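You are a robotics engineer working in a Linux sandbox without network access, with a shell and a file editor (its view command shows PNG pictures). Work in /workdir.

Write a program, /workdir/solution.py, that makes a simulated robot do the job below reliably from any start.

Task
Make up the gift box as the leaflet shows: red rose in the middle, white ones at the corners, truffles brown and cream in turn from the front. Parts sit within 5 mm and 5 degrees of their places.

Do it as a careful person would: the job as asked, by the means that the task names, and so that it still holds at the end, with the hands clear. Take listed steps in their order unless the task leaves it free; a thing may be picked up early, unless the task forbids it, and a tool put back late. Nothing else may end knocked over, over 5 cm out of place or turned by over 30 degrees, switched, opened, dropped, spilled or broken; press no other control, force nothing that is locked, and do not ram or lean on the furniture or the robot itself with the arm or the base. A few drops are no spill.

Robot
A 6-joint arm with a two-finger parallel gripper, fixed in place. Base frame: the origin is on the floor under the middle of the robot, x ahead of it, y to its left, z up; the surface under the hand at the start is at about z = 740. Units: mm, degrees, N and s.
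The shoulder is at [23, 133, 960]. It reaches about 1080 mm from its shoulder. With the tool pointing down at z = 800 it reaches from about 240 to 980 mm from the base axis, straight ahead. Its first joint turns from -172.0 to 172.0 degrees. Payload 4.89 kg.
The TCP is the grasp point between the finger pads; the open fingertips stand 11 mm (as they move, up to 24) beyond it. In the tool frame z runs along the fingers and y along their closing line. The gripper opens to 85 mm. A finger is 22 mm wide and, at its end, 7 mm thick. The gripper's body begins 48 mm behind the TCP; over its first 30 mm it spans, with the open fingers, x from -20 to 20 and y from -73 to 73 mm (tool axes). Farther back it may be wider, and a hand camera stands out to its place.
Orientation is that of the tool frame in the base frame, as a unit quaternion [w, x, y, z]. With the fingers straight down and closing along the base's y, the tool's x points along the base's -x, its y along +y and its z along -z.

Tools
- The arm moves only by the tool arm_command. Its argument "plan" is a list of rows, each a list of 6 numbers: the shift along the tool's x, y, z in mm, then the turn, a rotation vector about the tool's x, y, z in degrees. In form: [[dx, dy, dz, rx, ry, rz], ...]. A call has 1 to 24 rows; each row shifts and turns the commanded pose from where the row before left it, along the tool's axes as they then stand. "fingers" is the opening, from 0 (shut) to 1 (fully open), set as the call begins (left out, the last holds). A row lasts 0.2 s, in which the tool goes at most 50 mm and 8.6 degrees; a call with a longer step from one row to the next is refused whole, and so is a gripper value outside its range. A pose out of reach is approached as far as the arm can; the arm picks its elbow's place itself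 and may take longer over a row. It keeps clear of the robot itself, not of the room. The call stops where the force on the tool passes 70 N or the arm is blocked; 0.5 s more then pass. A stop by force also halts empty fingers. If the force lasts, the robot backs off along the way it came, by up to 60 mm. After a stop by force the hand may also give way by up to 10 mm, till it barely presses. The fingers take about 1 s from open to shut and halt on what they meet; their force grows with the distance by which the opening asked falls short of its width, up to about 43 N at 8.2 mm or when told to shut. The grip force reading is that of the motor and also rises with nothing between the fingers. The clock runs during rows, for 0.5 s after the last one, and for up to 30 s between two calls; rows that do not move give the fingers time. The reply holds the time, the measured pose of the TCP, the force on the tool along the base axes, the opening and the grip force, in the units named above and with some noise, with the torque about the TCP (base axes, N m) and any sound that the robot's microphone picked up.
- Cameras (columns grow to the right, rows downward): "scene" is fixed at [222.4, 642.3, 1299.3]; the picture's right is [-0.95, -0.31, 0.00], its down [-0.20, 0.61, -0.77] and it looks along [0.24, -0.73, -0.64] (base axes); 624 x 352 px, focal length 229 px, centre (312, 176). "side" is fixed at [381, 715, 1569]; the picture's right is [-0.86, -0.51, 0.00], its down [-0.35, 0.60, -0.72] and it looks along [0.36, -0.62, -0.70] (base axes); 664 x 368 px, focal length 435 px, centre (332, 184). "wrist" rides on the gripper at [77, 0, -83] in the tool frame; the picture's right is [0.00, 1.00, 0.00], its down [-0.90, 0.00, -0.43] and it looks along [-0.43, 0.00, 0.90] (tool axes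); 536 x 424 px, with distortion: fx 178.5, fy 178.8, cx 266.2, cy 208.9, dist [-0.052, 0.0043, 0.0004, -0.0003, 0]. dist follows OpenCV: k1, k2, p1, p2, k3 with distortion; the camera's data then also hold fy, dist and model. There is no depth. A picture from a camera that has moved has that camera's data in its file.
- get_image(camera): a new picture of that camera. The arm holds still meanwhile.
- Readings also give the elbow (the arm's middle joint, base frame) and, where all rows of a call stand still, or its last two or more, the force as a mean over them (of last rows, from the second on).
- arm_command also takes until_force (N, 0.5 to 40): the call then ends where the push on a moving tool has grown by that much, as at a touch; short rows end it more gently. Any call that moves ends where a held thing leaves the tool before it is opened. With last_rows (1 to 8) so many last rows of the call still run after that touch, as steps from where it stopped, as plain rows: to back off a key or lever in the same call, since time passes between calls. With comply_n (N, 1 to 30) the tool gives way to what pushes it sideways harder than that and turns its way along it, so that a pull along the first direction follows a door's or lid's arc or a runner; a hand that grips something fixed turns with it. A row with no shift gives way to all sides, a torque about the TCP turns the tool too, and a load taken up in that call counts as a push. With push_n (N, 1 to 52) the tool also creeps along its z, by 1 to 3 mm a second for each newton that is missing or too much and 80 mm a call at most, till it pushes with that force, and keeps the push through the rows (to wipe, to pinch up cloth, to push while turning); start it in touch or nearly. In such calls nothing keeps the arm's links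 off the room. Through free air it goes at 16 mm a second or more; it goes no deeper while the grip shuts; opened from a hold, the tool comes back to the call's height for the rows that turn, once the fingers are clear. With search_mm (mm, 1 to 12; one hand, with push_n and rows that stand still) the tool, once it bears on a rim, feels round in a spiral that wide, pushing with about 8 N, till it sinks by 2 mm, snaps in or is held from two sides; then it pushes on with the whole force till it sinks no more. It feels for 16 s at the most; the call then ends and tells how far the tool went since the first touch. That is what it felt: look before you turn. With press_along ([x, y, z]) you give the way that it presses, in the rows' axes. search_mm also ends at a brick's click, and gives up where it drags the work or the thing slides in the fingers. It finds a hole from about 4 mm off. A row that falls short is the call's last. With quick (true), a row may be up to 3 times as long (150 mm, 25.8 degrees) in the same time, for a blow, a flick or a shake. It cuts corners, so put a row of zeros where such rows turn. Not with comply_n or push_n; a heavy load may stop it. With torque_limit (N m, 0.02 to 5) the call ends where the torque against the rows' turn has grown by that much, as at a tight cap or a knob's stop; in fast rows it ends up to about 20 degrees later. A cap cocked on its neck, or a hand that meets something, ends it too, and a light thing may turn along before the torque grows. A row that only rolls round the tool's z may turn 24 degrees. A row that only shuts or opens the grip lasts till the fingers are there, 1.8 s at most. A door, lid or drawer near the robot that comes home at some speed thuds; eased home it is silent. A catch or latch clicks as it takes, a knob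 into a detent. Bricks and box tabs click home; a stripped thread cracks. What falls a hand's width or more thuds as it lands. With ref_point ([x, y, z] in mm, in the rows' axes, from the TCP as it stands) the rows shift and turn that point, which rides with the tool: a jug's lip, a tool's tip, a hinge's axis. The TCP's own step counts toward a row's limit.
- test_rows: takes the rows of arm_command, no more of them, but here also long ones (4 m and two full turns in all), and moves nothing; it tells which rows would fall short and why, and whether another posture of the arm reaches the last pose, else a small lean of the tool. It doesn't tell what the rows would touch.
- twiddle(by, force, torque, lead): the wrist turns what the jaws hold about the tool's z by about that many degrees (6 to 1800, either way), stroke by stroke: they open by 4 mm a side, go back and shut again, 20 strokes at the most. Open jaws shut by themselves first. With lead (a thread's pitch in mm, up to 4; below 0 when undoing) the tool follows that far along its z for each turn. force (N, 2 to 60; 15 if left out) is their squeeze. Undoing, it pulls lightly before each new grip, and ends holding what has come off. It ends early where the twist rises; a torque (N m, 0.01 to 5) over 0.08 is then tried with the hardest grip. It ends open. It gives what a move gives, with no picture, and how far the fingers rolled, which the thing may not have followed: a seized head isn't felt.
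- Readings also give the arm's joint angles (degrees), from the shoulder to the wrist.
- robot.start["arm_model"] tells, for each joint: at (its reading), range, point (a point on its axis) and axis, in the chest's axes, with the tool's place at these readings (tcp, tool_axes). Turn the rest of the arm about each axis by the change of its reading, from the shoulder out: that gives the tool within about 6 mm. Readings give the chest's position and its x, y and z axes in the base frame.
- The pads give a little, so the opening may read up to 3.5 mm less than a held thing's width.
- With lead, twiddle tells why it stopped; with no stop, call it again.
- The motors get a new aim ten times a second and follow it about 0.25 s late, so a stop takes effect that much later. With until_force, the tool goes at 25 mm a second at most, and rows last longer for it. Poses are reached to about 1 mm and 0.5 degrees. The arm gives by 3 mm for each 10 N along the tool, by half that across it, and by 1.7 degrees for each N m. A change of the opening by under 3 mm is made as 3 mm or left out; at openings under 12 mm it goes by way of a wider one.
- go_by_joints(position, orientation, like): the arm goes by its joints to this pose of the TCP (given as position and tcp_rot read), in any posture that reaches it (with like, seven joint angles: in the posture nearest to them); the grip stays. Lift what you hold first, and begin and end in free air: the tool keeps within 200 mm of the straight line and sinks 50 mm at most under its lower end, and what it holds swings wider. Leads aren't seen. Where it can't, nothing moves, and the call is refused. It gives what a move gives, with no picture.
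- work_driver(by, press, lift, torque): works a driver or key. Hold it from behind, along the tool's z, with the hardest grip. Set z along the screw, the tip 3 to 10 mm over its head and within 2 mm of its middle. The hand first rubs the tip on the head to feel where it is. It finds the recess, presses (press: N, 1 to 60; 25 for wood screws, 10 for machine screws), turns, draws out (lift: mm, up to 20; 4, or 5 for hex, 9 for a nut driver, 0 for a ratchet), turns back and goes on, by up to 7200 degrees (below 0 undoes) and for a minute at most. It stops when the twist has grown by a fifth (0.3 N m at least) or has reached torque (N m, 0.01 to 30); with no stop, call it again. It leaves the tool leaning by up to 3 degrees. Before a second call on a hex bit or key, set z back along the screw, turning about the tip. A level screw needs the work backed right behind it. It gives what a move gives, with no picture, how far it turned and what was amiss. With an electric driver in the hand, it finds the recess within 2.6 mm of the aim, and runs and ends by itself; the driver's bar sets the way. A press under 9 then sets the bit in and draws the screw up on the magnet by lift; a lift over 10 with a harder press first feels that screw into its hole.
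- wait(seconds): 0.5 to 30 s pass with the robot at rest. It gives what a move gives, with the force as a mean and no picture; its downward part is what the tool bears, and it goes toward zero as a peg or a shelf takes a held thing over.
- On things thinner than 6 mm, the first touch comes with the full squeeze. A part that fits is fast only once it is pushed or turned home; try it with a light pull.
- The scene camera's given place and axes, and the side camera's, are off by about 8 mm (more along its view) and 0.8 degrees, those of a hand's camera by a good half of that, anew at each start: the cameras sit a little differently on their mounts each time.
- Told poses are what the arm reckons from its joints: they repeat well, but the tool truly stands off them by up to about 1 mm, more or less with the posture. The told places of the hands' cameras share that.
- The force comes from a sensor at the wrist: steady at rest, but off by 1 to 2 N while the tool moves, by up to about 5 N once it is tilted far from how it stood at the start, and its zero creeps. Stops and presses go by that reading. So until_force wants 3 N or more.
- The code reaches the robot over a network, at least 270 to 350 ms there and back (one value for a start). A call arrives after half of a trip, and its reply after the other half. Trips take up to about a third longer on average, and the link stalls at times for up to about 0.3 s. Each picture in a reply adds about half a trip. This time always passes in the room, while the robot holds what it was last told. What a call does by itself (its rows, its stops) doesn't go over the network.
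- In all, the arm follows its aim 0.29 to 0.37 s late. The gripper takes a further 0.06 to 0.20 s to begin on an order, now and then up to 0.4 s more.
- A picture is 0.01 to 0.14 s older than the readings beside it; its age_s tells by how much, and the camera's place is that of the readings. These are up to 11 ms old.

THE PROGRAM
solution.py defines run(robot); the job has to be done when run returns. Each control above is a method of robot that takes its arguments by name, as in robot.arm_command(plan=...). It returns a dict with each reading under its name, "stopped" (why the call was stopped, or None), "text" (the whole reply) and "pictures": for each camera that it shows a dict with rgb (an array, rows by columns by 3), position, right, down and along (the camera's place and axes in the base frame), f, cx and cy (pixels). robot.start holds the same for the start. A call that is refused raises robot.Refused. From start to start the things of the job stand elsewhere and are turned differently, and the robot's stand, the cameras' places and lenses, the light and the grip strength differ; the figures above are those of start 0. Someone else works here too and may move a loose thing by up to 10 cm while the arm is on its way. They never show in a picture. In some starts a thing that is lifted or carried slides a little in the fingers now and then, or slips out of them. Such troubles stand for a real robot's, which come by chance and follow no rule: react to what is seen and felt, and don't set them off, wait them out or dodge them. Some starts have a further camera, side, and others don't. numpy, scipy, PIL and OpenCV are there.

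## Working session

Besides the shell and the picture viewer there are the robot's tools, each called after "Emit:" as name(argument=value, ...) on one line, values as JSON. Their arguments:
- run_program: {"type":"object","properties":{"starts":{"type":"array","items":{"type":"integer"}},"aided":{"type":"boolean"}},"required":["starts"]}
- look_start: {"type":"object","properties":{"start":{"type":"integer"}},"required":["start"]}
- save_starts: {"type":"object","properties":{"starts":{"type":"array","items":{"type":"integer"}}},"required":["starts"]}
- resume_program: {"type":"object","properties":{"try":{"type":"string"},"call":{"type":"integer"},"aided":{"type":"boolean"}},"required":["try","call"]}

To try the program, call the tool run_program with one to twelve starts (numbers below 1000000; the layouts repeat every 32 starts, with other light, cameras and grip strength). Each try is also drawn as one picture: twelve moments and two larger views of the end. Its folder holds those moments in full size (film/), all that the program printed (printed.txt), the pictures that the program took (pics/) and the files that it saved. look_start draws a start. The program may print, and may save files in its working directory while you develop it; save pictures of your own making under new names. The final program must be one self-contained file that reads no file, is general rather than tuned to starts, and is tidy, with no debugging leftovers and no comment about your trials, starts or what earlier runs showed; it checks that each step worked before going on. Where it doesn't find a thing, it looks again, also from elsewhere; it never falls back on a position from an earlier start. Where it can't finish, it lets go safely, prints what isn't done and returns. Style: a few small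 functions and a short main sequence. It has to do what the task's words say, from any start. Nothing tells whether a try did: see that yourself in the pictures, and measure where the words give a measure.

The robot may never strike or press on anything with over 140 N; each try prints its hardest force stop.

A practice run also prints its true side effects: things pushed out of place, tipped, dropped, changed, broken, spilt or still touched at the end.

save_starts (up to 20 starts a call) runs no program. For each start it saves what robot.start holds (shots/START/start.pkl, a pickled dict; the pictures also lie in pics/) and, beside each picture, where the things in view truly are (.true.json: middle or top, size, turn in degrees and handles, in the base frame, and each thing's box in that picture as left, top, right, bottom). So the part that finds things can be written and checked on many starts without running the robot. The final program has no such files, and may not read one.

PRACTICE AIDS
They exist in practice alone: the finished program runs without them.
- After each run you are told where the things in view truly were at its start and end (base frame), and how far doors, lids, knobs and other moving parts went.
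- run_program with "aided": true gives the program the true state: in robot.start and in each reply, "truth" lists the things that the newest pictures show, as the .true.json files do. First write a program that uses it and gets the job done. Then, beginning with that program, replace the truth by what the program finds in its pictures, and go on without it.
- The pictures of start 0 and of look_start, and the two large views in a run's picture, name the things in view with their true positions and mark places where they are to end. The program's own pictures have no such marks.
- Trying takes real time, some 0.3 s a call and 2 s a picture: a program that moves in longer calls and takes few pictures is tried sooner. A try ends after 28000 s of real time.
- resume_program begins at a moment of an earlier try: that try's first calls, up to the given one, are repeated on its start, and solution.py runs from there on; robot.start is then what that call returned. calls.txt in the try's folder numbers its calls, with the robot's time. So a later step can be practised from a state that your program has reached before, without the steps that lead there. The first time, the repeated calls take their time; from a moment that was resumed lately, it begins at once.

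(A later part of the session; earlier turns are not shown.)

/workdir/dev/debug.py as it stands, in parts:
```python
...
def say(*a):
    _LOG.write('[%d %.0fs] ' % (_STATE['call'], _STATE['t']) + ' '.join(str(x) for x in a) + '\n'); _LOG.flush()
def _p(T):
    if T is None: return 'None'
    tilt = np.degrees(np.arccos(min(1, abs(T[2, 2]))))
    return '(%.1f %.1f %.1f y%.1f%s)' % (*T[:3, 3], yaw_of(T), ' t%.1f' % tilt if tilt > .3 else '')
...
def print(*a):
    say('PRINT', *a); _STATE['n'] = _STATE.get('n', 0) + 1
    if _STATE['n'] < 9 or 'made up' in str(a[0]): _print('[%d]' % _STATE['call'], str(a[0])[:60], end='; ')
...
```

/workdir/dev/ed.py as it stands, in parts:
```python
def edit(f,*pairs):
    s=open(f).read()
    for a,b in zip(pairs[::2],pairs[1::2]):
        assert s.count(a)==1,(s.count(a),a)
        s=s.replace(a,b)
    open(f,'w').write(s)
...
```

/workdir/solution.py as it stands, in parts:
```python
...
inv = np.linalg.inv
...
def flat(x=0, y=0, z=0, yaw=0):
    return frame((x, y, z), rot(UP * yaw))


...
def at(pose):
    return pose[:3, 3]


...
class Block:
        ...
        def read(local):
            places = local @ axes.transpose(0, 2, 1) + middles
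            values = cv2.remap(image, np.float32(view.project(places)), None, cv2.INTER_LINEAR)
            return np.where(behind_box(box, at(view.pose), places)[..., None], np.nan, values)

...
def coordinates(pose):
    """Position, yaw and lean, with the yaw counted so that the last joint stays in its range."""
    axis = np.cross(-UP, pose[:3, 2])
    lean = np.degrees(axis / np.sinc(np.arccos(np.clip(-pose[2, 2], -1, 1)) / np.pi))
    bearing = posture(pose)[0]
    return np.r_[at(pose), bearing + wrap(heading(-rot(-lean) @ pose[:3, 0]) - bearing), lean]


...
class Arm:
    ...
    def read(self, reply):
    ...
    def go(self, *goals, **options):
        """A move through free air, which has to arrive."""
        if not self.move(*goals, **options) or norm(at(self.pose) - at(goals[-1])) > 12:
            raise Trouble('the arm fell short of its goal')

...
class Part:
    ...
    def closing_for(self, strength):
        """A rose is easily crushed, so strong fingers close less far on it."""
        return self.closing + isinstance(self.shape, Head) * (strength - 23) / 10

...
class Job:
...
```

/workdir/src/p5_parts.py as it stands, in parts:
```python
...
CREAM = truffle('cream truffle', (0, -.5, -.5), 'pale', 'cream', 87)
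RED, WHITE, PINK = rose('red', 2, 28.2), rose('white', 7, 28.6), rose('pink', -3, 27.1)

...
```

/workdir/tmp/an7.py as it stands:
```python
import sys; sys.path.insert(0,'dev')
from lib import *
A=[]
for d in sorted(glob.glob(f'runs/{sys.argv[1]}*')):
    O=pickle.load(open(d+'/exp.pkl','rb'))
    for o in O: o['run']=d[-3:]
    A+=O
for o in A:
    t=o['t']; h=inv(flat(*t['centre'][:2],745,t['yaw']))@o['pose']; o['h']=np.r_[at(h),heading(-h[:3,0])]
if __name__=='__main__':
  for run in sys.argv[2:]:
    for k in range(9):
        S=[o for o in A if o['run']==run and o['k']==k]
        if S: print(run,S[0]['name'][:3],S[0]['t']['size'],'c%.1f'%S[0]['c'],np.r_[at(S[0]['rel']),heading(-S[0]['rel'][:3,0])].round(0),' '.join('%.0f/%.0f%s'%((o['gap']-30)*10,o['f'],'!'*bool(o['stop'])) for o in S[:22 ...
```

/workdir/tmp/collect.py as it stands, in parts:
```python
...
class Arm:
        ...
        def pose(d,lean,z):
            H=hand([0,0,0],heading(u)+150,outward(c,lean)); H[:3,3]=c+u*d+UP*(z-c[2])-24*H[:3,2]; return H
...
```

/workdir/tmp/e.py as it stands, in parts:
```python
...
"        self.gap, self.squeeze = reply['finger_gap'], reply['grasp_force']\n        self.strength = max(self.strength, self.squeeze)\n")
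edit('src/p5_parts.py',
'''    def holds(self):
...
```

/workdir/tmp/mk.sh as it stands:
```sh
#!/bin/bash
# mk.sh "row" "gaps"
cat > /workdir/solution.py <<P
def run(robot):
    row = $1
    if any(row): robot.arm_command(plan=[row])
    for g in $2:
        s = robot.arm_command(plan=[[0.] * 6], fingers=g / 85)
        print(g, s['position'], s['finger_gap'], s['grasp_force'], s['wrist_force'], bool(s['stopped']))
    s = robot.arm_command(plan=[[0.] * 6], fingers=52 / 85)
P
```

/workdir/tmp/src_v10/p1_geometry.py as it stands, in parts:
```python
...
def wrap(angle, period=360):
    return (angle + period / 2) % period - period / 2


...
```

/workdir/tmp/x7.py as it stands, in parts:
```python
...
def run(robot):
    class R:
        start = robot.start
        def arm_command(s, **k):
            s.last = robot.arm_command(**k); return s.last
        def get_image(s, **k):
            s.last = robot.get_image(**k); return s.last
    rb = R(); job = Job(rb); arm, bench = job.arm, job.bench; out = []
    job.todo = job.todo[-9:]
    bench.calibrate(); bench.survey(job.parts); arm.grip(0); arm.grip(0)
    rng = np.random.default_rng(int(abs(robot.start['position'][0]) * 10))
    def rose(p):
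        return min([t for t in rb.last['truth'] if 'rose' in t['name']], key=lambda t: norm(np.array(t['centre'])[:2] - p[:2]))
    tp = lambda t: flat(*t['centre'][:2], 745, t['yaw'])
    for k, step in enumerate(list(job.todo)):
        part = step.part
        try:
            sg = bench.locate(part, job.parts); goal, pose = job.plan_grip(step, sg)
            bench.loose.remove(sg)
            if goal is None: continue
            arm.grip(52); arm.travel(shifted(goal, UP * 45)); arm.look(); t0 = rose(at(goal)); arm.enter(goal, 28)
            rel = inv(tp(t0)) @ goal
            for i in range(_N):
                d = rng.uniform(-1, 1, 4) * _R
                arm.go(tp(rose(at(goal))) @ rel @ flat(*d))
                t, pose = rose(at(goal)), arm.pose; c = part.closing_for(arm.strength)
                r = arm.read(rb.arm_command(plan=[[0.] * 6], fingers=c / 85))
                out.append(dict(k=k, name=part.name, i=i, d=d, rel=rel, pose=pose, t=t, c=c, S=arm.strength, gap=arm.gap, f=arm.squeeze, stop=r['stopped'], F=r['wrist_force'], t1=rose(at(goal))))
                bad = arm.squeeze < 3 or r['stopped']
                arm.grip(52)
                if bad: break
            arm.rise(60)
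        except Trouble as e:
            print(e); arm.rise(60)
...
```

```bash
cd /workdir && cat > tmp/an8.py <<'E'
import sys; sys.argv=['','084']; sys.path.insert(0,'tmp')
from an7 import *
B={'346':[0,1,3,4,5,6],'331':[0,1,2,3,4,5],'334':[0,1,3,4,5,6],'327':[0,1,3,5],'325':[5],'332':[0,1,2,3,5,7]}
Y0={'346':-100,'331':-73,'334':-63,'327':-78,'325':-79,'332':-92}
for run in B:
    row=[]
    for k in range(9):
        S=[o for o in A if o['run']==run and o['k']==k]
        if not S: continue
        idx=int(round((S[0]['t']['yaw']-Y0[run])/40))%9
        g=np.array([o['gap'] for o in S]); f=np.array([o['f'] for o in S])
        row.append('%s%d%s n%d g%.1f>%.1f f%.0f'%(S[0]['name'][0],idx,'B' if idx in B[run] else '-',len(S),g[0],np.percentile(g[-8:],30),f.max()))
    print(run,' | '.join(row))
# events
for i,o in enumerate(A):
    if o['stop'] or o['f']<3: print(o['run'],o['name'][:3],o['i'],o['h'].round(1),'tilt',o['t']['tilt'],'gap',o['gap'],o['f'],'prev',A[i-1]['gap'],A[i-1]['f'],o['F'])
E
python3 tmp/an8.py
```

```text
346 r4B n30 g32.5>31.9 f18 | w2- n30 g32.5>31.9 f18 | w8- n21 g31.6>31.6 f12 | w0B n30 g32.8>31.9 f18 | w6B n8 g31.9>31.9 f12 | p7- n12 g30.8>29.2 f16 | p5B n2 g30.5>28.5 f9 | p3B n7 g31.1>31.0 f18 | p1B n11 g31.1>29.7 f17
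331 r4B n30 g31.6>31.3 f13 | w2B n30 g32.3>31.3 f15 | w8- n30 g32.3>32.0 f17 | w0B n30 g32.6>32.0 f15 | w6- n30 g32.0>31.6 f14 | p7- n28 g30.9>30.9 f18 | p5B n8 g30.3>29.7 f14 | p3B n5 g30.9>30.1 f15 | p1B n30 g30.9>29.7 f17
334 r4B n30 g31.6>30.8 f14 | w2- n30 g32.4>32.4 f18 | w0B n30 g33.2>32.1 f16 | w8- n30 g32.4>31.6 f15 | w6B n30 g32.1>31.3 f12 | p5B n30 g31.6>29.7 f18 | p7- n14 g31.3>29.3 f16 | p3B n16 g30.5>29.7 f15 | p1B n30 g31.3>29.7 f19
327 r4- n30 g33.5>32.9 f17 | w2- n30 g33.5>33.2 f16 | w8- n30 g33.5>32.0 f16 | w0B n30 g32.9>31.6 f14 | w2- n30 g32.5>32.5 f17 | p7- n30 g32.9>30.4 f17 | p5B n30 g31.9>30.4 f17 | p3B n30 g31.9>30.4 f17 | p1B n30 g31.9>30.4 f17
325 r4- n30 g33.5>33.1 f14 | w2- n30 g33.9>33.1 f14 | w8- n30 g33.9>33.5 f15 | w0- n30 g33.5>33.5 f14 | w6- n30 g34.7>33.1 f14 | p7- n30 g31.6>30.8 f14 | p5B n30 g32.8>30.0 f14 | p3- n30 g31.6>30.8 f14 | p1- n30 g32.8>31.6 f17
332 r4- n30 g33.2>32.3 f16 | w2B n30 g32.3>32.3 f14 | w8- n30 g33.2>32.3 f16 | w0B n30 g32.8>31.9 f15 | w6- n30 g32.8>32.3 f14 | p7B n30 g31.9>30.4 f17 | p5B n30 g31.7>30.4 f18 | p3B n30 g31.7>29.9 f16 | p1B n30 g31.9>29.9 f17
331 pin 27 [ -0.9   1.3  81.6 168.3] tilt 5 gap 37.1 0.1 prev 30.9 11.6 [-0.6, -0.9, 0.0]
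331 pin 7 [  1.9   3.4  81.7 168.3] tilt 6 gap 29.2 4.5 prev 29.2 3.2 [-0.3, 0.6, 0.6]
331 pin 4 [ 0.1  5.  83.6 -7.9] tilt 7 gap 28.9 1.0 prev 31.3 15.2 [-1.1, -0.5, 0.0]
332 pin 29 [  3.2   5.7  84.3 161.8] tilt 6 gap 29.9 4.4 prev 29.9 5.7 [0.6, 0.1, 1.3]
334 pin 13 [ -1.   -0.2  83.  167.7] tilt 7 gap 30.0 6.2 prev 30.8 12.7 [-0.4, 0.3, 0.7]
334 pin 15 [  1.5   1.3  81.1 -14.2] tilt 5 gap 28.1 1.9 prev 29.7 5.9 [0.6, 0.7, 0.0]
346 whi 20 [   2.5    2.4   87.  -177.4] tilt 6 gap 31.1 5.9 prev 31.6 9.0 [-0.4, 0.2, 0.0]
346 whi 7 [  4.6   5.4  86.1 177.6] tilt 6 gap 35.3 1.1 prev 31.6 6.1 [-0.6, 0.2, 0.2]
346 pin 11 [ -2.1   3.   83.7 171.9] tilt 5 gap 28.8 2.9 prev 29.1 3.5 [0.4, 0.2, 1.0]
346 pin 1 [  3.4   4.3  87.2 174.3] tilt 5 gap 27.7 0.0 prev 30.5 9.3 [0.2, -0.4, 0.4]
346 pin 6 [-6.   4.6 89.7 -7.6] tilt 6 gap 38.1 0.8 prev 31.6 17.7 [0.6, 0.5, -0.3]
346 pin 10 [-3.2 -4.6 84.6 -0.8] tilt 5 gap 31.9 0.7 prev 30.0 6.2 [-0.1, 0.2, 0.6]
```

```bash
cd /workdir && cat > tmp/an9.py <<'E'
import sys; sys.argv=['','084']; sys.path.insert(0,'tmp')
from an7 import *
for run in ['346','331','334','327','325','332']:
    S=[o for o in A if o['run']==run and not o['stop'] and o['f']>2]
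    x=np.array([o['gap']-o['c'] for o in S]); f=np.array([o['f'] for o in S]); p=np.polyfit(x,f,1)
    print(run,'S',S[0]['S'],'f=',p,'res %.1f'%np.std(f-np.polyval(p,x)))
# width over yaw / z / x, less the rose's median
for name in ('red','whi','pin'):
    R=[]
    for run in ['346','331','334','327','325','332']:
        for k in range(9):
            S=[o for o in A if o['run']==run and o['k']==k and o['name'][:3]==name and not o['stop'] and o['f']>2]
            if len(S)<8: continue
            m=np.median([o['gap'] for o in S])
            R+=[[*o['h'][:3],wrap(o['h'][3],180),o['gap']-m,o['i'],o['d'][0]*np.sign(np.cos(np.radians(o['h'][3]))),o['f']] for o in S]
    R=np.array(R); print(name,len(R))
    for lab,c,bins in (('yaw',3,np.arange(-20,13,4)),('z',2,np.arange(80,95,2)),('x',0,np.arange(-8,9,2)),('i',5,[0,1,2,4,8,16,31])):
        print('  ',lab,' '.join('%g:%+.1f(%.1f)'%(a,R[(R[:,c]>=a)&(R[:,c]<b),4].mean(),R[(R[:,c]>=a)&(R[:,c]<b),4].std()) for a,b in zip(bins,bins[1:]) if ((R[:,c]>=a)&(R[:,c]<b)).sum()>3))
E
python3 tmp/an9.py
```

```text
346 S 29.3 f= [ 5.01 -3.62] res 1.6
331 S 25.2 f= [ 4.17 -2.41] res 1.3
334 S 23.2 f= [ 4.61 -3.96] res 1.4
327 S 24.5 f= [ 3.81 -2.9 ] res 1.2
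325 S 19.5 f= [ 2.55 -1.51] res 0.9
332 S 29.1 f= [ 4.12 -2.83] res 1.5
red 180
   yaw -20:-0.0(0.3) -16:-0.1(0.2) -12:+0.0(0.2) -8:-0.1(0.3) -4:+0.0(0.2) 0:-0.1(0.2) 4:+0.2(0.2)
   z 80:-0.2(0.4) 82:-0.1(0.3) 84:-0.0(0.2) 86:+0.1(0.2) 88:+0.1(0.2) 90:+0.1(0.2) 92:+0.1(0.2)
   x -6:-0.1(0.1) -4:-0.1(0.3) -2:+0.1(0.2) 0:+0.0(0.3) 2:+0.0(0.3) 4:+0.0(0.2) 6:-0.0(0.2)
   i 0:+0.4(0.1) 1:+0.3(0.3) 2:+0.2(0.2) 4:+0.1(0.2) 8:+0.0(0.2) 16:-0.1(0.2)
whi 680
   yaw -20:+0.5(0.3) -16:+0.0(0.3) -12:-0.1(0.3) -8:-0.2(0.3) -4:-0.1(0.3) 0:+0.0(0.4) 4:+0.5(0.4) 8:+0.9(0.5)
   z 80:-0.0(0.5) 82:-0.0(0.4) 84:-0.1(0.4) 86:+0.1(0.4) 88:+0.1(0.4) 90:+0.1(0.4) 92:+0.1(0.3)
   x -6:+0.0(0.5) -4:+0.0(0.4) -2:+0.0(0.4) 0:+0.0(0.4) 2:+0.1(0.4) 4:+0.0(0.4) 6:+0.2(0.4)
   i 0:+0.4(0.4) 1:+0.2(0.4) 2:+0.2(0.3) 4:+0.1(0.4) 8:+0.0(0.4) 16:-0.0(0.4)
pin 526
   yaw -20:-0.2(0.4) -16:-0.5(0.4) -12:-0.4(0.4) -8:-0.1(0.4) -4:+0.3(0.6) 0:+1.0(0.7) 4:+1.2(0.9) 8:+0.3(0.7)
   z 80:-0.0(0.7) 82:+0.3(0.8) 84:+0.1(0.7) 86:+0.1(0.8) 88:+0.1(0.9) 90:+0.3(0.8) 92:+0.4(0.8)
   x -8:+0.1(0.9) -6:+0.1(0.7) -4:+0.2(0.9) -2:+0.0(0.8) 0:+0.2(0.8) 2:+0.4(0.8) 4:+0.3(0.8) 6:+0.1(1.0)
   i 0:+1.0(0.6) 1:+0.4(0.9) 2:+0.3(0.8) 4:+0.2(0.8) 8:+0.1(0.8) 16:+0.1(0.8)
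```

```bash
cd /workdir && tmp/mk.sh "[0.3,0,0,0,0,0]" "(28.5,)"
```

```text
(no output)
```

Emit:
resume_program(try="077_start346", call=472)

```text
start 346: the program ran to its end; ended at 1039 s after 3 calls; force stops 0; side effects: none; picture: runs/085_start346/film.png
truly, at the start (base frame, mm): wooden gift box middle [799.0, -86.0, 770.0], turned -103.0 degrees; plywood divider middle [604.0, -109.0, 771.0], turned -8.0 degrees; plastic liner middle [645.0, -346.0, 758.0], turned -95.0 degrees; foam bar middle [836.0, -292.0, 762.0], turned 4.0 degrees; foam bar middle [948.0, -383.0, 762.0], turned 11.0 degrees; foam bar middle [883.0, -543.0, 762.0], turned 179.0 degrees; short rose middle [824.0, 287.0, 795.0], turned -100.0 degrees; short rose middle [899.0, 275.0, 795.0], turned -60.0 degrees; short rose middle [723.0, 152.0, 795.0], turned -20.0 degrees; short rose middle [796.0, 140.0, 795.0], turned 20.0 degrees; short rose middle [873.0, 123.0, 795.0], turned 60.0 degrees; short rose middle [747.0, 301.0, 795.0], turned 100.0 degrees; short rose middle [883.0, 200.0, 795.0], turned 140.0 degrees; short rose middle [735.0, 225.0, 795.0], turned 180.0 degrees; short rose middle [810.0, 212.0, 795.0], turned -140.0 degrees; truffle insert middle [662.0, -583.0, 765.0], turned 170.0 degrees
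truly, at the end (base frame, mm): wooden gift box middle [799.0, -86.0, 770.0], turned -103.0 degrees; plywood divider middle [785.0, -140.0, 773.0], turned 76.0 degrees; foam bar middle [753.0, -36.0, 774.0], turned 77.0 degrees; foam bar middle [861.0, -61.0, 774.0], turned -103.0 degrees; foam bar middle [806.0, -48.0, 774.0], turned -103.0 degrees; short rose middle [767.0, 18.0, 801.0], turned -43.0 degrees; short rose middle [899.0, 275.0, 795.0], turned -60.0 degrees; short rose middle [873.0, -5.0, 801.0], turned -41.0 degrees; short rose middle [796.0, 140.0, 795.0], turned 20.0 degrees; short rose middle [808.0, -49.0, 801.0], turned 125.0 degrees; short rose middle [747.0, 301.0, 795.0], turned 100.0 degrees; short rose middle [740.0, -91.0, 801.0], turned 135.0 degrees; short rose middle [735.0, 225.0, 795.0], turned -180.0 degrees; short rose middle [848.0, -116.0, 801.0], turned 135.0 degrees; truffle insert middle [776.0, -178.0, 773.0], turned -103.0 degrees; chocolate truffle middle [786.0, -180.0, 788.0], turned -103.0 degrees
28.5 [732.8, 224.9, 832.1] 31.6 14.3 [-0.5, 0.7, 1.3] False
```

```bash
cd /workdir && tmp/mk.sh "[0,0,1.5,0,0,0]" "(28.5,)"
```

```text
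(no output)
```

Emit:
resume_program(try="077_start346", call=472)

```text
start 346: the program ran to its end; ended at 1039 s after 3 calls; force stops 0; side effects: none; picture: runs/086_start346/film.png
truly, at the start (base frame, mm): wooden gift box middle [799.0, -86.0, 770.0], turned -103.0 degrees; plywood divider middle [604.0, -109.0, 771.0], turned -8.0 degrees; plastic liner middle [645.0, -346.0, 758.0], turned -95.0 degrees; foam bar middle [836.0, -292.0, 762.0], turned 4.0 degrees; foam bar middle [948.0, -383.0, 762.0], turned 11.0 degrees; foam bar middle [883.0, -543.0, 762.0], turned 179.0 degrees; short rose middle [824.0, 287.0, 795.0], turned -100.0 degrees; short rose middle [899.0, 275.0, 795.0], turned -60.0 degrees; short rose middle [723.0, 152.0, 795.0], turned -20.0 degrees; short rose middle [796.0, 140.0, 795.0], turned 20.0 degrees; short rose middle [873.0, 123.0, 795.0], turned 60.0 degrees; short rose middle [747.0, 301.0, 795.0], turned 100.0 degrees; short rose middle [883.0, 200.0, 795.0], turned 140.0 degrees; short rose middle [735.0, 225.0, 795.0], turned 180.0 degrees; short rose middle [810.0, 212.0, 795.0], turned -140.0 degrees; truffle insert middle [662.0, -583.0, 765.0], turned 170.0 degrees
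truly, at the end (base frame, mm): wooden gift box middle [799.0, -86.0, 770.0], turned -103.0 degrees; plywood divider middle [785.0, -140.0, 773.0], turned 76.0 degrees; foam bar middle [753.0, -36.0, 774.0], turned 77.0 degrees; foam bar middle [861.0, -61.0, 774.0], turned -103.0 degrees; foam bar middle [806.0, -48.0, 774.0], turned -103.0 degrees; short rose middle [767.0, 18.0, 801.0], turned -43.0 degrees; short rose middle [899.0, 275.0, 795.0], turned -60.0 degrees; short rose middle [873.0, -5.0, 801.0], turned -41.0 degrees; short rose middle [796.0, 140.0, 795.0], turned 20.0 degrees; short rose middle [808.0, -49.0, 801.0], turned 125.0 degrees; short rose middle [747.0, 301.0, 795.0], turned 100.0 degrees; short rose middle [740.0, -91.0, 801.0], turned 135.0 degrees; short rose middle [736.0, 225.0, 795.0], turned -180.0 degrees; short rose middle [848.0, -116.0, 801.0], turned 135.0 degrees; truffle insert middle [776.0, -178.0, 773.0], turned -103.0 degrees; chocolate truffle middle [786.0, -180.0, 788.0], turned -103.0 degrees
28.5 [732.8, 225.1, 830.4] 31.6 14.3 [-0.5, 0.6, 1.3] False
```

```bash
cd /workdir && for r in runs/0[5-7]*; do [ -f $r/log.txt ] && awk -v r=${r##*/} '/INSTALL pink/{p=1} p&&/grip 2[0-9]\.[0-9] ->/{n++; g+=$6; c+=$4; f+=substr($7,2)} END{if(n>=3) printf "%s %.1f %.1f\n", r, g/n, (f/n+3)/(g/n-c/n)}' $r/log.txt; done | sort -k3 -n -r | head -22 | tr '\n' ';'
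python3 - <<'E'
s=open('/workdir/tmp/x7.py').read()
s=s.replace("job.todo = job.todo[-9:]","job.todo = job.todo[-4:]")
s=s.replace("d = rng.uniform(-1, 1, 4) * _R","d = rng.uniform(-1, 1, 4) * _R; yaw = rng.uniform(-15, 6)")
s=s.replace("arm.go(tp(rose(at(goal))) @ rel @ flat(*d))","y0 = coordinates(goal)[3]; arm.go(goal @ flat(*d[:3], -wrap(rose(at(goal))['yaw'] + yaw - y0, 180)))")
s=s.replace("c = part.closing_for(arm.strength)","c = part.closing_for(arm.strength * 1.28) + np.interp(yaw, [-14, -10, -6, -2, 2, 6], [-.4, -.3, 0, .4, 1.1, 1.3])")
open('/workdir/tmp/x8.py','w').write(s)
E
cat src/p[0-9]_*.py tmp/x8.py > solution.py; echo "_N=70; _R=np.array([2,.8,4,0])" >> solution.py
```

```text
050_start265 32.3 4.5;050_start245 32.5 4.5;076_start331 31.6 4.4;076_start330 32.1 4.4;076_start334 31.7 4.2;076_start332 32.0 4.2;070_start318 32.3 4.1;070_start313 31.4 4.1;050_start229 32.4 4.1;076_start327 31.8 4.0;054_start303 32.9 4.0;054_start304 32.2 3.9;070_start314 32.6 3.7;054_start300 32.8 3.7;050_start250 32.5 3.7;050_start206 32.6 3.7;076_start335 32.3 3.6;076_start328 32.2 3.6;053_start289 32.7 3.6;050_start264 32.6 3.6;050_start210 32.5 3.6;053_start286 32.5 3.5;
```

Emit:
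run_program(starts=[346,331,334,313,265,330,327,318], aided=true)

```text
start 346: the program ran to its end; ended at 588 s after 321 calls; force stops 0; side effects: gift rose1 broken; gift rose3 broken; gift rose5 broken; gift rose7 broken; picture: runs/087_start346/film.png
truly, at the start (base frame, mm): wooden gift box middle [799.0, -86.0, 770.0], turned -103.0 degrees; plywood divider middle [604.0, -109.0, 771.0], turned -8.0 degrees; plastic liner middle [645.0, -346.0, 758.0], turned -95.0 degrees; foam bar middle [836.0, -292.0, 762.0], turned 4.0 degrees; foam bar middle [948.0, -383.0, 762.0], turned 11.0 degrees; foam bar middle [883.0, -543.0, 762.0], turned 179.0 degrees; short rose middle [824.0, 287.0, 795.0], turned -100.0 degrees; short rose middle [899.0, 275.0, 795.0], turned -60.0 degrees; short rose middle [723.0, 152.0, 795.0], turned -20.0 degrees; short rose middle [796.0, 140.0, 795.0], turned 20.0 degrees; short rose middle [873.0, 123.0, 795.0], turned 60.0 degrees; short rose middle [747.0, 301.0, 795.0], turned 100.0 degrees; short rose middle [883.0, 200.0, 795.0], turned 140.0 degrees; short rose middle [735.0, 225.0, 795.0], turned 180.0 degrees; short rose middle [810.0, 212.0, 795.0], turned -140.0 degrees; truffle insert middle [662.0, -583.0, 765.0], turned 170.0 degrees
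truly, at the end (base frame, mm): wooden gift box middle [799.0, -86.0, 770.0], turned -103.0 degrees; plywood divider middle [604.0, -109.0, 771.0], turned -8.0 degrees; plastic liner middle [645.0, -346.0, 758.0], turned -95.0 degrees; foam bar middle [836.0, -292.0, 762.0], turned 4.0 degrees; foam bar middle [948.0, -383.0, 762.0], turned 11.0 degrees; foam bar middle [883.0, -543.0, 762.0], turned 179.0 degrees; short rose middle [825.0, 287.0, 795.0], turned -101.0 degrees; short rose middle [895.0, 277.0, 795.0], turned -57.0 degrees; short rose middle [723.0, 153.0, 795.0], turned -21.0 degrees; short rose middle [793.0, 139.0, 795.0], turned 25.0 degrees; short rose middle [873.0, 122.0, 795.0], turned 57.0 degrees; short rose middle [746.0, 299.0, 795.0], turned 102.0 degrees; short rose middle [882.0, 199.0, 795.0], turned 138.0 degrees; short rose middle [739.0, 226.0, 795.0], turned -177.0 degrees; short rose middle [811.0, 211.0, 795.0], turned -140.0 degrees; truffle insert middle [662.0, -583.0, 765.0], turned 170.0 degrees
3 84 28.8

start 331: the program ran to its end; ended at 1659 s after 909 calls; force stops 0; side effects: gift rose3 broken; gift rose5 broken; picture: runs/087_start331/film.png
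truly, at the start (base frame, mm): wooden gift box middle [761.0, -66.0, 770.0], turned -90.0 degrees; plywood divider middle [623.0, -160.0, 771.0], turned 0.0 degrees; plastic liner middle [653.0, -369.0, 758.0], turned 9.0 degrees; foam bar middle [845.0, -271.0, 762.0], turned -1.0 degrees; foam bar middle [848.0, -367.0, 762.0], turned -2.0 degrees; foam bar middle [894.0, -516.0, 762.0], turned 66.0 degrees; short rose middle [753.0, 348.0, 795.0], turned -73.0 degrees; short rose middle [825.0, 372.0, 795.0], turned -33.0 degrees; short rose middle [724.0, 183.0, 795.0], turned 7.0 degrees; short rose middle [795.0, 205.0, 795.0], turned 47.0 degrees; short rose middle [871.0, 225.0, 795.0], turned 87.0 degrees; short rose middle [678.0, 325.0, 795.0], turned 127.0 degrees; short rose middle [845.0, 298.0, 795.0], turned 167.0 degrees; short rose middle [702.0, 253.0, 795.0], turned -153.0 degrees; short rose middle [774.0, 275.0, 795.0], turned -113.0 degrees; truffle insert middle [636.0, -560.0, 765.0], turned 106.0 degrees
truly, at the end (base frame, mm): wooden gift box middle [761.0, -66.0, 770.0], turned -90.0 degrees; plywood divider middle [623.0, -160.0, 771.0], turned 0.0 degrees; plastic liner middle [653.0, -369.0, 758.0], turned 9.0 degrees; foam bar middle [845.0, -271.0, 762.0], turned -1.0 degrees; foam bar middle [848.0, -367.0, 762.0], turned -2.0 degrees; foam bar middle [894.0, -516.0, 762.0], turned 66.0 degrees; short rose middle [753.0, 349.0, 795.0], turned -74.0 degrees; short rose middle [821.0, 373.0, 795.0], turned -28.0 degrees; short rose middle [724.0, 184.0, 795.0], turned -6.0 degrees; short rose middle [793.0, 202.0, 795.0], turned 75.0 degrees; short rose middle [871.0, 224.0, 795.0], turned 84.0 degrees; short rose middle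 [680.0, 323.0, 795.0], turned 144.0 degrees; short rose middle [844.0, 296.0, 795.0], turned 165.0 degrees; short rose middle [704.0, 255.0, 795.0], turned -130.0 degrees; short rose middle [775.0, 274.0, 795.0], turned -105.0 degrees; truffle insert middle [636.0, -560.0, 765.0], turned 106.0 degrees
0 280 24.9

start 334: the program ran to its end; ended at 1492 s after 801 calls; force stops 0; side effects: gift rose3 broken; picture: runs/087_start334/film.png
truly, at the start (base frame, mm): wooden gift box middle [784.0, -59.0, 770.0], turned -96.0 degrees; plywood divider middle [625.0, -57.0, 771.0], turned 15.0 degrees; plastic liner middle [637.0, -304.0, 758.0], turned -90.0 degrees; foam bar middle [852.0, -276.0, 762.0], turned -6.0 degrees; foam bar middle [856.0, -373.0, 762.0], turned 168.0 degrees; foam bar middle [895.0, -514.0, 762.0], turned 42.0 degrees; short rose middle [759.0, 329.0, 795.0], turned -63.0 degrees; short rose middle [826.0, 365.0, 795.0], turned -23.0 degrees; short rose middle [760.0, 161.0, 795.0], turned 17.0 degrees; short rose middle [826.0, 195.0, 795.0], turned 57.0 degrees; short rose middle [897.0, 228.0, 795.0], turned 97.0 degrees; short rose middle [689.0, 293.0, 795.0], turned 137.0 degrees; short rose middle [859.0, 295.0, 795.0], turned 177.0 degrees; short rose middle [725.0, 226.0, 795.0], turned -143.0 degrees; short rose middle [793.0, 261.0, 795.0], turned -103.0 degrees; truffle insert middle [638.0, -522.0, 765.0], turned -178.0 degrees
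truly, at the end (base frame, mm): wooden gift box middle [784.0, -59.0, 770.0], turned -96.0 degrees; plywood divider middle [625.0, -57.0, 771.0], turned 15.0 degrees; plastic liner middle [637.0, -304.0, 758.0], turned -90.0 degrees; foam bar middle [852.0, -276.0, 762.0], turned -6.0 degrees; foam bar middle [856.0, -373.0, 762.0], turned 168.0 degrees; foam bar middle [895.0, -514.0, 762.0], turned 42.0 degrees; short rose middle [760.0, 331.0, 795.0], turned -64.0 degrees; short rose middle [823.0, 367.0, 795.0], turned -18.0 degrees; short rose middle [760.0, 162.0, 795.0], turned 4.0 degrees; short rose middle [824.0, 193.0, 795.0], turned 67.0 degrees; short rose middle [898.0, 228.0, 795.0], turned 94.0 degrees; short rose middle [692.0, 292.0, 795.0], turned 159.0 degrees; short rose middle [859.0, 294.0, 795.0], turned 176.0 degrees; short rose middle [728.0, 229.0, 795.0], turned -116.0 degrees; short rose middle [795.0, 261.0, 795.0], turned -96.0 degrees; truffle insert middle [638.0, -522.0, 765.0], turned -178.0 degrees
0 243 23.2

start 313: the program ran to its end; ended at 607 s after 332 calls; force stops 0; side effects: gift rose3 broken; gift rose5 broken; gift rose7 broken; picture: runs/087_start313/film.png
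truly, at the start (base frame, mm): wooden gift box middle [818.0, -7.0, 770.0], turned -100.0 degrees; plywood divider middle [641.0, -40.0, 771.0], turned 1.0 degrees; plastic liner middle [681.0, -266.0, 758.0], turned -86.0 degrees; foam bar middle [895.0, -284.0, 762.0], turned 29.0 degrees; foam bar middle [773.0, -524.0, 762.0], turned 12.0 degrees; foam bar middle [921.0, -411.0, 762.0], turned 7.0 degrees; short rose middle [852.0, 360.0, 795.0], turned -83.0 degrees; short rose middle [927.0, 372.0, 795.0], turned -43.0 degrees; short rose middle [796.0, 202.0, 795.0], turned -3.0 degrees; short rose middle [869.0, 212.0, 795.0], turned 37.0 degrees; short rose middle [947.0, 219.0, 795.0], turned 77.0 degrees; short rose middle [774.0, 350.0, 795.0], turned 117.0 degrees; short rose middle [934.0, 295.0, 795.0], turned 157.0 degrees; short rose middle [785.0, 275.0, 795.0], turned -163.0 degrees; short rose middle [861.0, 284.0, 795.0], turned -123.0 degrees; truffle insert middle [715.0, -428.0, 765.0], turned -86.0 degrees
truly, at the end (base frame, mm): wooden gift box middle [818.0, -7.0, 770.0], turned -100.0 degrees; plywood divider middle [641.0, -40.0, 771.0], turned 1.0 degrees; plastic liner middle [681.0, -266.0, 758.0], turned -86.0 degrees; foam bar middle [895.0, -284.0, 762.0], turned 29.0 degrees; foam bar middle [773.0, -524.0, 762.0], turned 12.0 degrees; foam bar middle [921.0, -411.0, 762.0], turned 7.0 degrees; short rose middle [853.0, 361.0, 795.0], turned -83.0 degrees; short rose middle [922.0, 372.0, 795.0], turned -35.0 degrees; short rose middle [796.0, 202.0, 795.0], turned -4.0 degrees; short rose middle [867.0, 212.0, 795.0], turned 44.0 degrees; short rose middle [948.0, 218.0, 795.0], turned 75.0 degrees; short rose middle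 [774.0, 348.0, 795.0], turned 127.0 degrees; short rose middle [934.0, 294.0, 795.0], turned 156.0 degrees; short rose middle [789.0, 277.0, 795.0], turned -161.0 degrees; short rose middle [862.0, 284.0, 795.0], turned -123.0 degrees; truffle insert middle [715.0, -428.0, 765.0], turned -86.0 degrees
3 87 31.0

start 265: the program ran to its end; ended at 1664 s after 908 calls; force stops 0; side effects: gift rose3 broken; picture: runs/087_start265/film.png
truly, at the start (base frame, mm): wooden gift box middle [749.0, -88.0, 770.0], turned -91.0 degrees; plywood divider middle [604.0, -75.0, 771.0], turned 14.0 degrees; plastic liner middle [670.0, -354.0, 758.0], turned -92.0 degrees; foam bar middle [856.0, -289.0, 762.0], turned 3.0 degrees; foam bar middle [960.0, -422.0, 762.0], turned 23.0 degrees; foam bar middle [870.0, -586.0, 762.0], turned 107.0 degrees; short rose middle [758.0, 277.0, 795.0], turned -75.0 degrees; short rose middle [831.0, 299.0, 795.0], turned -35.0 degrees; short rose middle [725.0, 112.0, 795.0], turned 5.0 degrees; short rose middle [796.0, 132.0, 795.0], turned 45.0 degrees; short rose middle [873.0, 150.0, 795.0], turned 85.0 degrees; short rose middle [682.0, 256.0, 795.0], turned 125.0 degrees; short rose middle [849.0, 224.0, 795.0], turned 165.0 degrees; short rose middle [704.0, 183.0, 795.0], turned -155.0 degrees; short rose middle [777.0, 203.0, 795.0], turned -115.0 degrees; truffle insert middle [693.0, -583.0, 765.0], turned 79.0 degrees
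truly, at the end (base frame, mm): wooden gift box middle [749.0, -88.0, 770.0], turned -91.0 degrees; plywood divider middle [604.0, -75.0, 771.0], turned 14.0 degrees; plastic liner middle [670.0, -354.0, 758.0], turned -92.0 degrees; foam bar middle [856.0, -289.0, 762.0], turned 3.0 degrees; foam bar middle [960.0, -422.0, 762.0], turned 23.0 degrees; foam bar middle [870.0, -586.0, 762.0], turned 107.0 degrees; short rose middle [759.0, 278.0, 795.0], turned -76.0 degrees; short rose middle [828.0, 301.0, 795.0], turned -22.0 degrees; short rose middle [725.0, 113.0, 795.0], turned -7.0 degrees; short rose middle [794.0, 130.0, 795.0], turned 72.0 degrees; short rose middle [873.0, 150.0, 795.0], turned 83.0 degrees; short rose middle [685.0, 254.0, 795.0], turned 146.0 degrees; short rose middle [848.0, 223.0, 795.0], turned 164.0 degrees; short rose middle [707.0, 185.0, 795.0], turned -132.0 degrees; short rose middle [779.0, 203.0, 795.0], turned -106.0 degrees; truffle insert middle [693.0, -583.0, 765.0], turned 79.0 degrees
0 280 25.1

start 330: the program ran to its end; ended at 1413 s after 835 calls; force stops 0; side effects: none; picture: runs/087_start330/film.png
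truly, at the start (base frame, mm): wooden gift box middle [791.0, 48.0, 770.0], turned -88.0 degrees; plywood divider middle [622.0, 90.0, 771.0], turned 27.0 degrees; plastic liner middle [641.0, -218.0, 758.0], turned -90.0 degrees; foam bar middle [931.0, -136.0, 762.0], turned 3.0 degrees; foam bar middle [840.0, -235.0, 762.0], turned 8.0 degrees; foam bar middle [947.0, -413.0, 762.0], turned 40.0 degrees; short rose middle [755.0, 409.0, 795.0], turned -75.0 degrees; short rose middle [828.0, 431.0, 795.0], turned -35.0 degrees; short rose middle [722.0, 244.0, 795.0], turned 5.0 degrees; short rose middle [793.0, 264.0, 795.0], turned 45.0 degrees; short rose middle [869.0, 282.0, 795.0], turned 85.0 degrees; short rose middle [679.0, 388.0, 795.0], turned 125.0 degrees; short rose middle [846.0, 356.0, 795.0], turned 165.0 degrees; short rose middle [701.0, 315.0, 795.0], turned -155.0 degrees; short rose middle [774.0, 335.0, 795.0], turned -115.0 degrees; truffle insert middle [700.0, -457.0, 765.0], turned -12.0 degrees
truly, at the end (base frame, mm): wooden gift box middle [791.0, 48.0, 770.0], turned -88.0 degrees; plywood divider middle [622.0, 90.0, 771.0], turned 27.0 degrees; plastic liner middle [641.0, -218.0, 758.0], turned -90.0 degrees; foam bar middle [931.0, -136.0, 762.0], turned 3.0 degrees; foam bar middle [840.0, -235.0, 762.0], turned 8.0 degrees; foam bar middle [947.0, -413.0, 762.0], turned 40.0 degrees; short rose middle [756.0, 410.0, 795.0], turned -76.0 degrees; short rose middle [825.0, 433.0, 795.0], turned -31.0 degrees; short rose middle [722.0, 245.0, 795.0], turned -7.0 degrees; short rose middle [791.0, 262.0, 795.0], turned 63.0 degrees; short rose middle [870.0, 282.0, 795.0], turned 83.0 degrees; short rose middle [682.0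, 386.0, 795.0], turned 140.0 degrees; short rose middle [845.0, 355.0, 795.0], turned 164.0 degrees; short rose middle [704.0, 318.0, 795.0], turned -132.0 degrees; short rose middle [776.0, 335.0, 795.0], turned -109.0 degrees; truffle insert middle [700.0, -457.0, 765.0], turned -12.0 degrees
1 256 30.7

start 327: the program ran to its end; ended at 1648 s after 905 calls; force stops 0; side effects: none; picture: runs/087_start327/film.png
truly, at the start (base frame, mm): wooden gift box middle [774.0, 66.0, 770.0], turned -102.0 degrees; plywood divider middle [592.0, 114.0, 771.0], turned -9.0 degrees; plastic liner middle [649.0, -248.0, 758.0], turned -81.0 degrees; foam bar middle [890.0, -169.0, 762.0], turned 4.0 degrees; foam bar middle [944.0, -324.0, 762.0], turned 124.0 degrees; foam bar middle [827.0, -412.0, 762.0], turned 92.0 degrees; short rose middle [784.0, 432.0, 795.0], turned -78.0 degrees; short rose middle [858.0, 449.0, 795.0], turned -38.0 degrees; short rose middle [740.0, 270.0, 795.0], turned 2.0 degrees; short rose middle [812.0, 285.0, 795.0], turned 42.0 degrees; short rose middle [890.0, 298.0, 795.0], turned 82.0 degrees; short rose middle [707.0, 417.0, 795.0], turned 122.0 degrees; short rose middle [871.0, 373.0, 795.0], turned 162.0 degrees; short rose middle [724.0, 342.0, 795.0], turned -158.0 degrees; short rose middle [798.0, 357.0, 795.0], turned -118.0 degrees; truffle insert middle [635.0, -431.0, 765.0], turned 113.0 degrees
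truly, at the end (base frame, mm): wooden gift box middle [774.0, 66.0, 770.0], turned -102.0 degrees; plywood divider middle [592.0, 114.0, 771.0], turned -9.0 degrees; plastic liner middle [649.0, -248.0, 758.0], turned -81.0 degrees; foam bar middle [890.0, -169.0, 762.0], turned 4.0 degrees; foam bar middle [944.0, -324.0, 762.0], turned 124.0 degrees; foam bar middle [827.0, -412.0, 762.0], turned 92.0 degrees; short rose middle [784.0, 434.0, 795.0], turned -80.0 degrees; short rose middle [854.0, 451.0, 795.0], turned -32.0 degrees; short rose middle [739.0, 271.0, 795.0], turned -11.0 degrees; short rose middle [810.0, 283.0, 795.0], turned 70.0 degrees; short rose middle [890.0, 298.0, 795.0], turned 79.0 degrees; short rose middle [709.0, 414.0, 795.0], turned 143.0 degrees; short rose middle [870.0, 372.0, 795.0], turned 160.0 degrees; short rose middle [724.0, 341.0, 795.0], turned -156.0 degrees; short rose middle [799.0, 357.0, 795.0], turned -110.0 degrees; truffle insert middle [635.0, -431.0, 765.0], turned 113.0 degrees
0 280 24.3

start 318: the program ran to its end; ended at 1707 s after 907 calls; force stops 0; side effects: gift rose1 broken; gift rose3 broken; picture: runs/087_start318/film.png
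truly, at the start (base frame, mm): wooden gift box middle [684.0, -297.0, 770.0], turned -135.0 degrees; plywood divider middle [501.0, -239.0, 771.0], turned -69.0 degrees; plastic liner middle [397.0, -421.0, 758.0], turned -134.0 degrees; foam bar middle [596.0, -495.0, 762.0], turned -50.0 degrees; foam bar middle [568.0, -647.0, 762.0], turned 122.0 degrees; foam bar middle [484.0, -774.0, 762.0], turned -169.0 degrees; short rose middle [939.0, -43.0, 795.0], turned -150.0 degrees; short rose middle [979.0, -108.0, 795.0], turned -110.0 degrees; short rose middle [772.0, -53.0, 795.0], turned -70.0 degrees; short rose middle [809.0, -116.0, 795.0], turned -30.0 degrees; short rose middle [846.0, -186.0, 795.0], turned 10.0 degrees; short rose middle [900.0, 25.0, 795.0], turned 50.0 degrees; short rose middle [911.0, -144.0, 795.0], turned 90.0 degrees; short rose middle [835.0, -15.0, 795.0], turned 130.0 degrees; short rose middle [873.0, -80.0, 795.0], turned 170.0 degrees; truffle insert middle [216.0, -568.0, 765.0], turned -40.0 degrees
truly, at the end (base frame, mm): wooden gift box middle [684.0, -297.0, 770.0], turned -135.0 degrees; plywood divider middle [501.0, -239.0, 771.0], turned -69.0 degrees; plastic liner middle [397.0, -421.0, 758.0], turned -134.0 degrees; foam bar middle [596.0, -495.0, 762.0], turned -50.0 degrees; foam bar middle [568.0, -647.0, 762.0], turned 122.0 degrees; foam bar middle [484.0, -774.0, 762.0], turned -169.0 degrees; short rose middle [940.0, -43.0, 795.0], turned -151.0 degrees; short rose middle [980.0, -104.0, 795.0], turned -105.0 degrees; short rose middle [772.0, -53.0, 795.0], turned -82.0 degrees; short rose middle [805.0, -115.0, 795.0], turned -17.0 degrees; short rose middle [846.0, -187.0, 795.0], turned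 8.0 degrees; short rose middle [898.0, 23.0, 795.0], turned 79.0 degrees; short rose middle [910.0, -144.0, 795.0], turned 89.0 degrees; short rose middle [837.0, -17.0, 795.0], turned 154.0 degrees; short rose middle [872.0, -82.0, 795.0], turned 179.0 degrees; truffle insert middle [216.0, -568.0, 765.0], turned -40.0 degrees
0 280 21.3
```

```bash
cd /workdir && cat > tmp/an10.py <<'E'
import sys; sys.argv=['','087']; sys.path.insert(0,'tmp')
from an7 import *
B={'346':[1,3,5,7],'331':[3,5],'334':[3],'313':[3,5,7],'265':[3],'330':[],'327':[],'318':[1,3]}
Y0={'346':-100,'331':-73,'334':-63,'327':-78,'313':-83,'265':-75,'330':-75,'318':-150}
for run in B:
    row=[]
    for k in range(4):
        S=[o for o in A if o['run']==run and o['k']==k]
        if not S: continue
        idx=int(round((S[0]['t']['yaw']-Y0[run])/40))%9
        g=np.array([o['gap']-o['c'] for o in S]); f=np.array([o['f'] for o in S])
        row.append('%d%s n%d d%.1f>%.1f f%.0f/%.0f'%(idx,'B' if idx in B[run] else '-',len(S),g[:3].mean(),np.median(g[-8:]),f.max(),np.median(f)))
    print(run,' | '.join(row))
for i,o in enumerate(A):
    if o['stop'] or o['f']<3: print(o['run'],o['i'],o['h'].round(1),'tilt',o['t']['tilt'],'gap',o['gap'],o['f'],'c%.1f'%o['c'],bool(o['stop']),'prev',[(p['f']) for p in A[i-3:i]])
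for run,k in (('346',0),('346',1),('313',0),('313',1),('318',2)):
    print(run,' '.join('%.0f:%.1f/%.0f'%(wrap(o['h'][3],180),o['gap'],o['f']) for o in [o for o in A if o['run']==run and o['k']==k][:24]))
E
python3 tmp/an10.py
```

```text
346 7B n11 d2.8>3.0 f15/10 | 5B n1 d-0.5>-0.5 f0/0 | 3B n18 d3.2>2.7 f15/11 | 1B n54 d2.6>2.7 f14/10
331 7- n70 d3.5>3.1 f13/9 | 5B n70 d3.3>2.6 f14/8 | 3B n70 d3.4>2.8 f15/9 | 1- n70 d3.7>3.3 f17/11
334 5- n70 d3.7>3.1 f15/10 | 7- n70 d3.4>3.1 f16/11 | 3B n33 d2.9>2.8 f11/8 | 1- n70 d3.5>3.2 f14/10
313 7B n19 d2.6>2.7 f11/9 | 5B n16 d2.5>2.8 f13/9 | 3B n13 d2.9>2.0 f14/7 | 1- n39 d3.3>2.7 f14/10
265 7- n70 d3.9>3.1 f17/11 | 5- n70 d3.7>3.1 f15/10 | 3B n70 d3.9>2.4 f16/9 | 1- n70 d4.3>3.6 f18/12
330 7- n70 d3.4>3.1 f15/10 | 5- n70 d3.9>3.1 f14/10 | 3- n70 d3.5>3.1 f15/10 | 1- n46 d3.4>2.3 f13/7
327 7- n70 d4.4>3.5 f16/11 | 5- n70 d3.8>3.7 f14/11 | 3- n70 d3.8>3.2 f15/10 | 1- n70 d4.1>3.2 f13/10
318 3B n70 d3.6>2.7 f12/7 | 7- n70 d4.0>3.2 f15/10 | 5- n70 d4.7>3.6 f17/12 | 1B n70 d3.8>2.7 f15/10
313 18 [  1.8   0.1  88.1 166.4] tilt 5 gap 31.1 0.3 c28.4 False prev [8.3, 8.5, 9.9]
313 15 [  7.8   0.4  87.7 167.5] tilt 5 gap 31.6 1.3 c28.4 True prev [5.4, 6.8, 9.0]
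313 12 [ 3.5  2.9 88.  -0.5] tilt 4 gap 29.7 0.4 c29.4 True prev [4.7, 4.6, 6.7]
313 38 [ -1.2   1.2  90.1 -14.6] tilt 5 gap 30.5 10.1 c28.4 True prev [8.6, 10.7, 13.6]
330 45 [ -3.5   1.9  84.3 -11.9] tilt 5 gap 30.3 6.2 c28.4 True prev [7.6, 7.5, 6.3]
334 32 [  2.6   0.9  84.  -12.9] tilt 6 gap 37.3 0.8 c27.4 False prev [7.6, 7.8, 7.6]
346 10 [  4.   -0.5  84.8 165.2] tilt 3 gap 32.8 0.8 c28.1 False prev [11.6, 11.5, 7.4]
346 0 [  1.6   4.7  85.  168.9] tilt 3 gap 27.7 0.1 c28.2 True prev [11.5, 7.4, 0.8]
346 17 [  0.8   2.4  88.4 -12.9] tilt 5 gap 29.1 2.1 c28.1 True prev [11.4, 9.7, 9.5]
346 53 [  0.6  -1.8  84.3 -13.9] tilt 5 gap 29.1 0.9 c28.1 True prev [10.7, 11.8, 11.0]
346 -9:31.1/10 -1:31.9/11 -14:30.8/8 -11:31.1/10 -4:31.6/10 -13:30.8/7 4:33.3/15 -2:31.9/12 -1:31.6/12 -5:31.1/7 -15:32.8/1
346 -11:27.7/0
313 -14:31.6/10 -0:31.9/9 -8:30.8/9 -1:31.9/9 -5:31.6/7 -3:31.6/9 -2:31.9/9 2:32.8/10 -11:30.8/6 -7:31.1/9 2:32.8/10 2:32.8/10 -12:30.5/8 1:32.8/8 3:33.3/11 -8:30.8/8 -1:31.9/8 -7:31.1/10 -14:31.1/0
313 -11:30.8/10 -6:31.6/9 -12:30.8/6 -6:31.1/8 -12:30.8/7 -2:31.9/10 5:33.3/13 -7:31.1/9 1:32.8/9 -7:31.1/7 1:32.8/9 0:32.5/9 -15:30.5/5 -9:31.1/7 -7:30.8/9 -12:31.6/1
318 1:33.3/16 2:32.8/16 4:33.6/16 -13:30.8/11 -11:30.8/13 -2:31.6/12 -8:31.1/13 2:33.3/16 -3:31.9/13 4:33.6/17 3:33.3/15 4:33.3/15 -11:30.8/10 -13:30.5/9 2:32.8/15 -8:31.1/10 -1:31.9/15 5:33.3/17 3:32.8/15 -13:30.5/9 -13:30.5/10 -7:31.1/12 -6:31.1/11 -1:31.9/14
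```

```bash
cd /workdir && python3 - <<'E'
import sys; sys.path.insert(0,'dev')
from ed import *
edit('src/p5_parts.py',"rose('pink', -3, 27.1)","rose('pink', 2, 27.5)")
E
cat > tmp/cap.py <<'E'
_lift0 = Job.lift
def _lift(s, *a):
    _STATE['lifts'] = _STATE.get('lifts', 0) + 1
    if _STATE['lifts'] > _CAP: raise SystemError('cap')
    return _lift0(s, *a)
Job.lift = _lift
_mv = Arm.move
def _move(s, *g, **k):
    r = _mv(s, *g, **k)
    if 'until_force' in k: say('    felt', _p(s.pose), 'goal', _p(g[-1]), 'left %.1f' % (inv(s.pose) @ g[-1])[2, 3], 'z', s.pose[:3, 2] * 10, 'y', s.pose[:3, 1] * 10, 'gap', s.gap)
    return r
Arm.move = _move
E
./build.sh "_LAST=1" "_CAP=5" && cat tmp/cap.py >> solution.py
```

```text
1552 solution.py
```

Emit:
run_program(starts=[344], aided=true)

```text
start 344: the program ran to its end; ended at 120 s after 45 calls; force stops 0; side effects: none; picture: runs/088_start344/film.png
truly, at the start (base frame, mm): wooden gift box middle [342.0, -592.0, 770.0], turned -175.0 degrees; plywood divider middle [285.0, -401.0, 771.0], turned -71.0 degrees; plastic liner middle [89.0, -474.0, 758.0], turned 180.0 degrees; foam bar middle [124.0, -657.0, 762.0], turned -89.0 degrees; foam bar middle [72.0, -844.0, 762.0], turned 88.0 degrees; foam bar middle [-66.0, -729.0, 762.0], turned -131.0 degrees; short rose middle [696.0, -553.0, 795.0], turned -165.0 degrees; short rose middle [717.0, -626.0, 795.0], turned -125.0 degrees; short rose middle [532.0, -518.0, 795.0], turned -85.0 degrees; short rose middle [551.0, -589.0, 795.0], turned -45.0 degrees; short rose middle [568.0, -666.0, 795.0], turned -5.0 degrees; short rose middle [676.0, -477.0, 795.0], turned 35.0 degrees; short rose middle [642.0, -643.0, 795.0], turned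 75.0 degrees; short rose middle [603.0, -498.0, 795.0], turned 115.0 degrees; short rose middle [622.0, -572.0, 795.0], turned 155.0 degrees; truffle insert middle [-131.0, -504.0, 765.0], turned -3.0 degrees
truly, at the end (base frame, mm): wooden gift box middle [342.0, -592.0, 770.0], turned -175.0 degrees; plywood divider middle [286.0, -597.0, 773.0], turned 5.0 degrees; plastic liner middle [89.0, -474.0, 758.0], turned 180.0 degrees; foam bar middle [124.0, -657.0, 762.0], turned -89.0 degrees; foam bar middle [72.0, -844.0, 762.0], turned 88.0 degrees; foam bar middle [-66.0, -729.0, 762.0], turned -131.0 degrees; short rose middle [696.0, -553.0, 795.0], turned -165.0 degrees; short rose middle [717.0, -626.0, 795.0], turned -125.0 degrees; short rose middle [532.0, -518.0, 795.0], turned -85.0 degrees; short rose middle [551.0, -589.0, 795.0], turned -45.0 degrees; short rose middle [568.0, -666.0, 795.0], turned -5.0 degrees; short rose middle [676.0, -477.0, 795.0], turned 35.0 degrees; short rose middle [642.0, -643.0, 795.0], turned 75.0 degrees; short rose middle [603.0, -498.0, 795.0], turned 115.0 degrees; short rose middle [622.0, -572.0, 795.0], turned 155.0 degrees; truffle insert middle [-131.0, -504.0, 765.0], turned -3.0 degrees
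[44] Stopped, because dev stop. Not done:;
```

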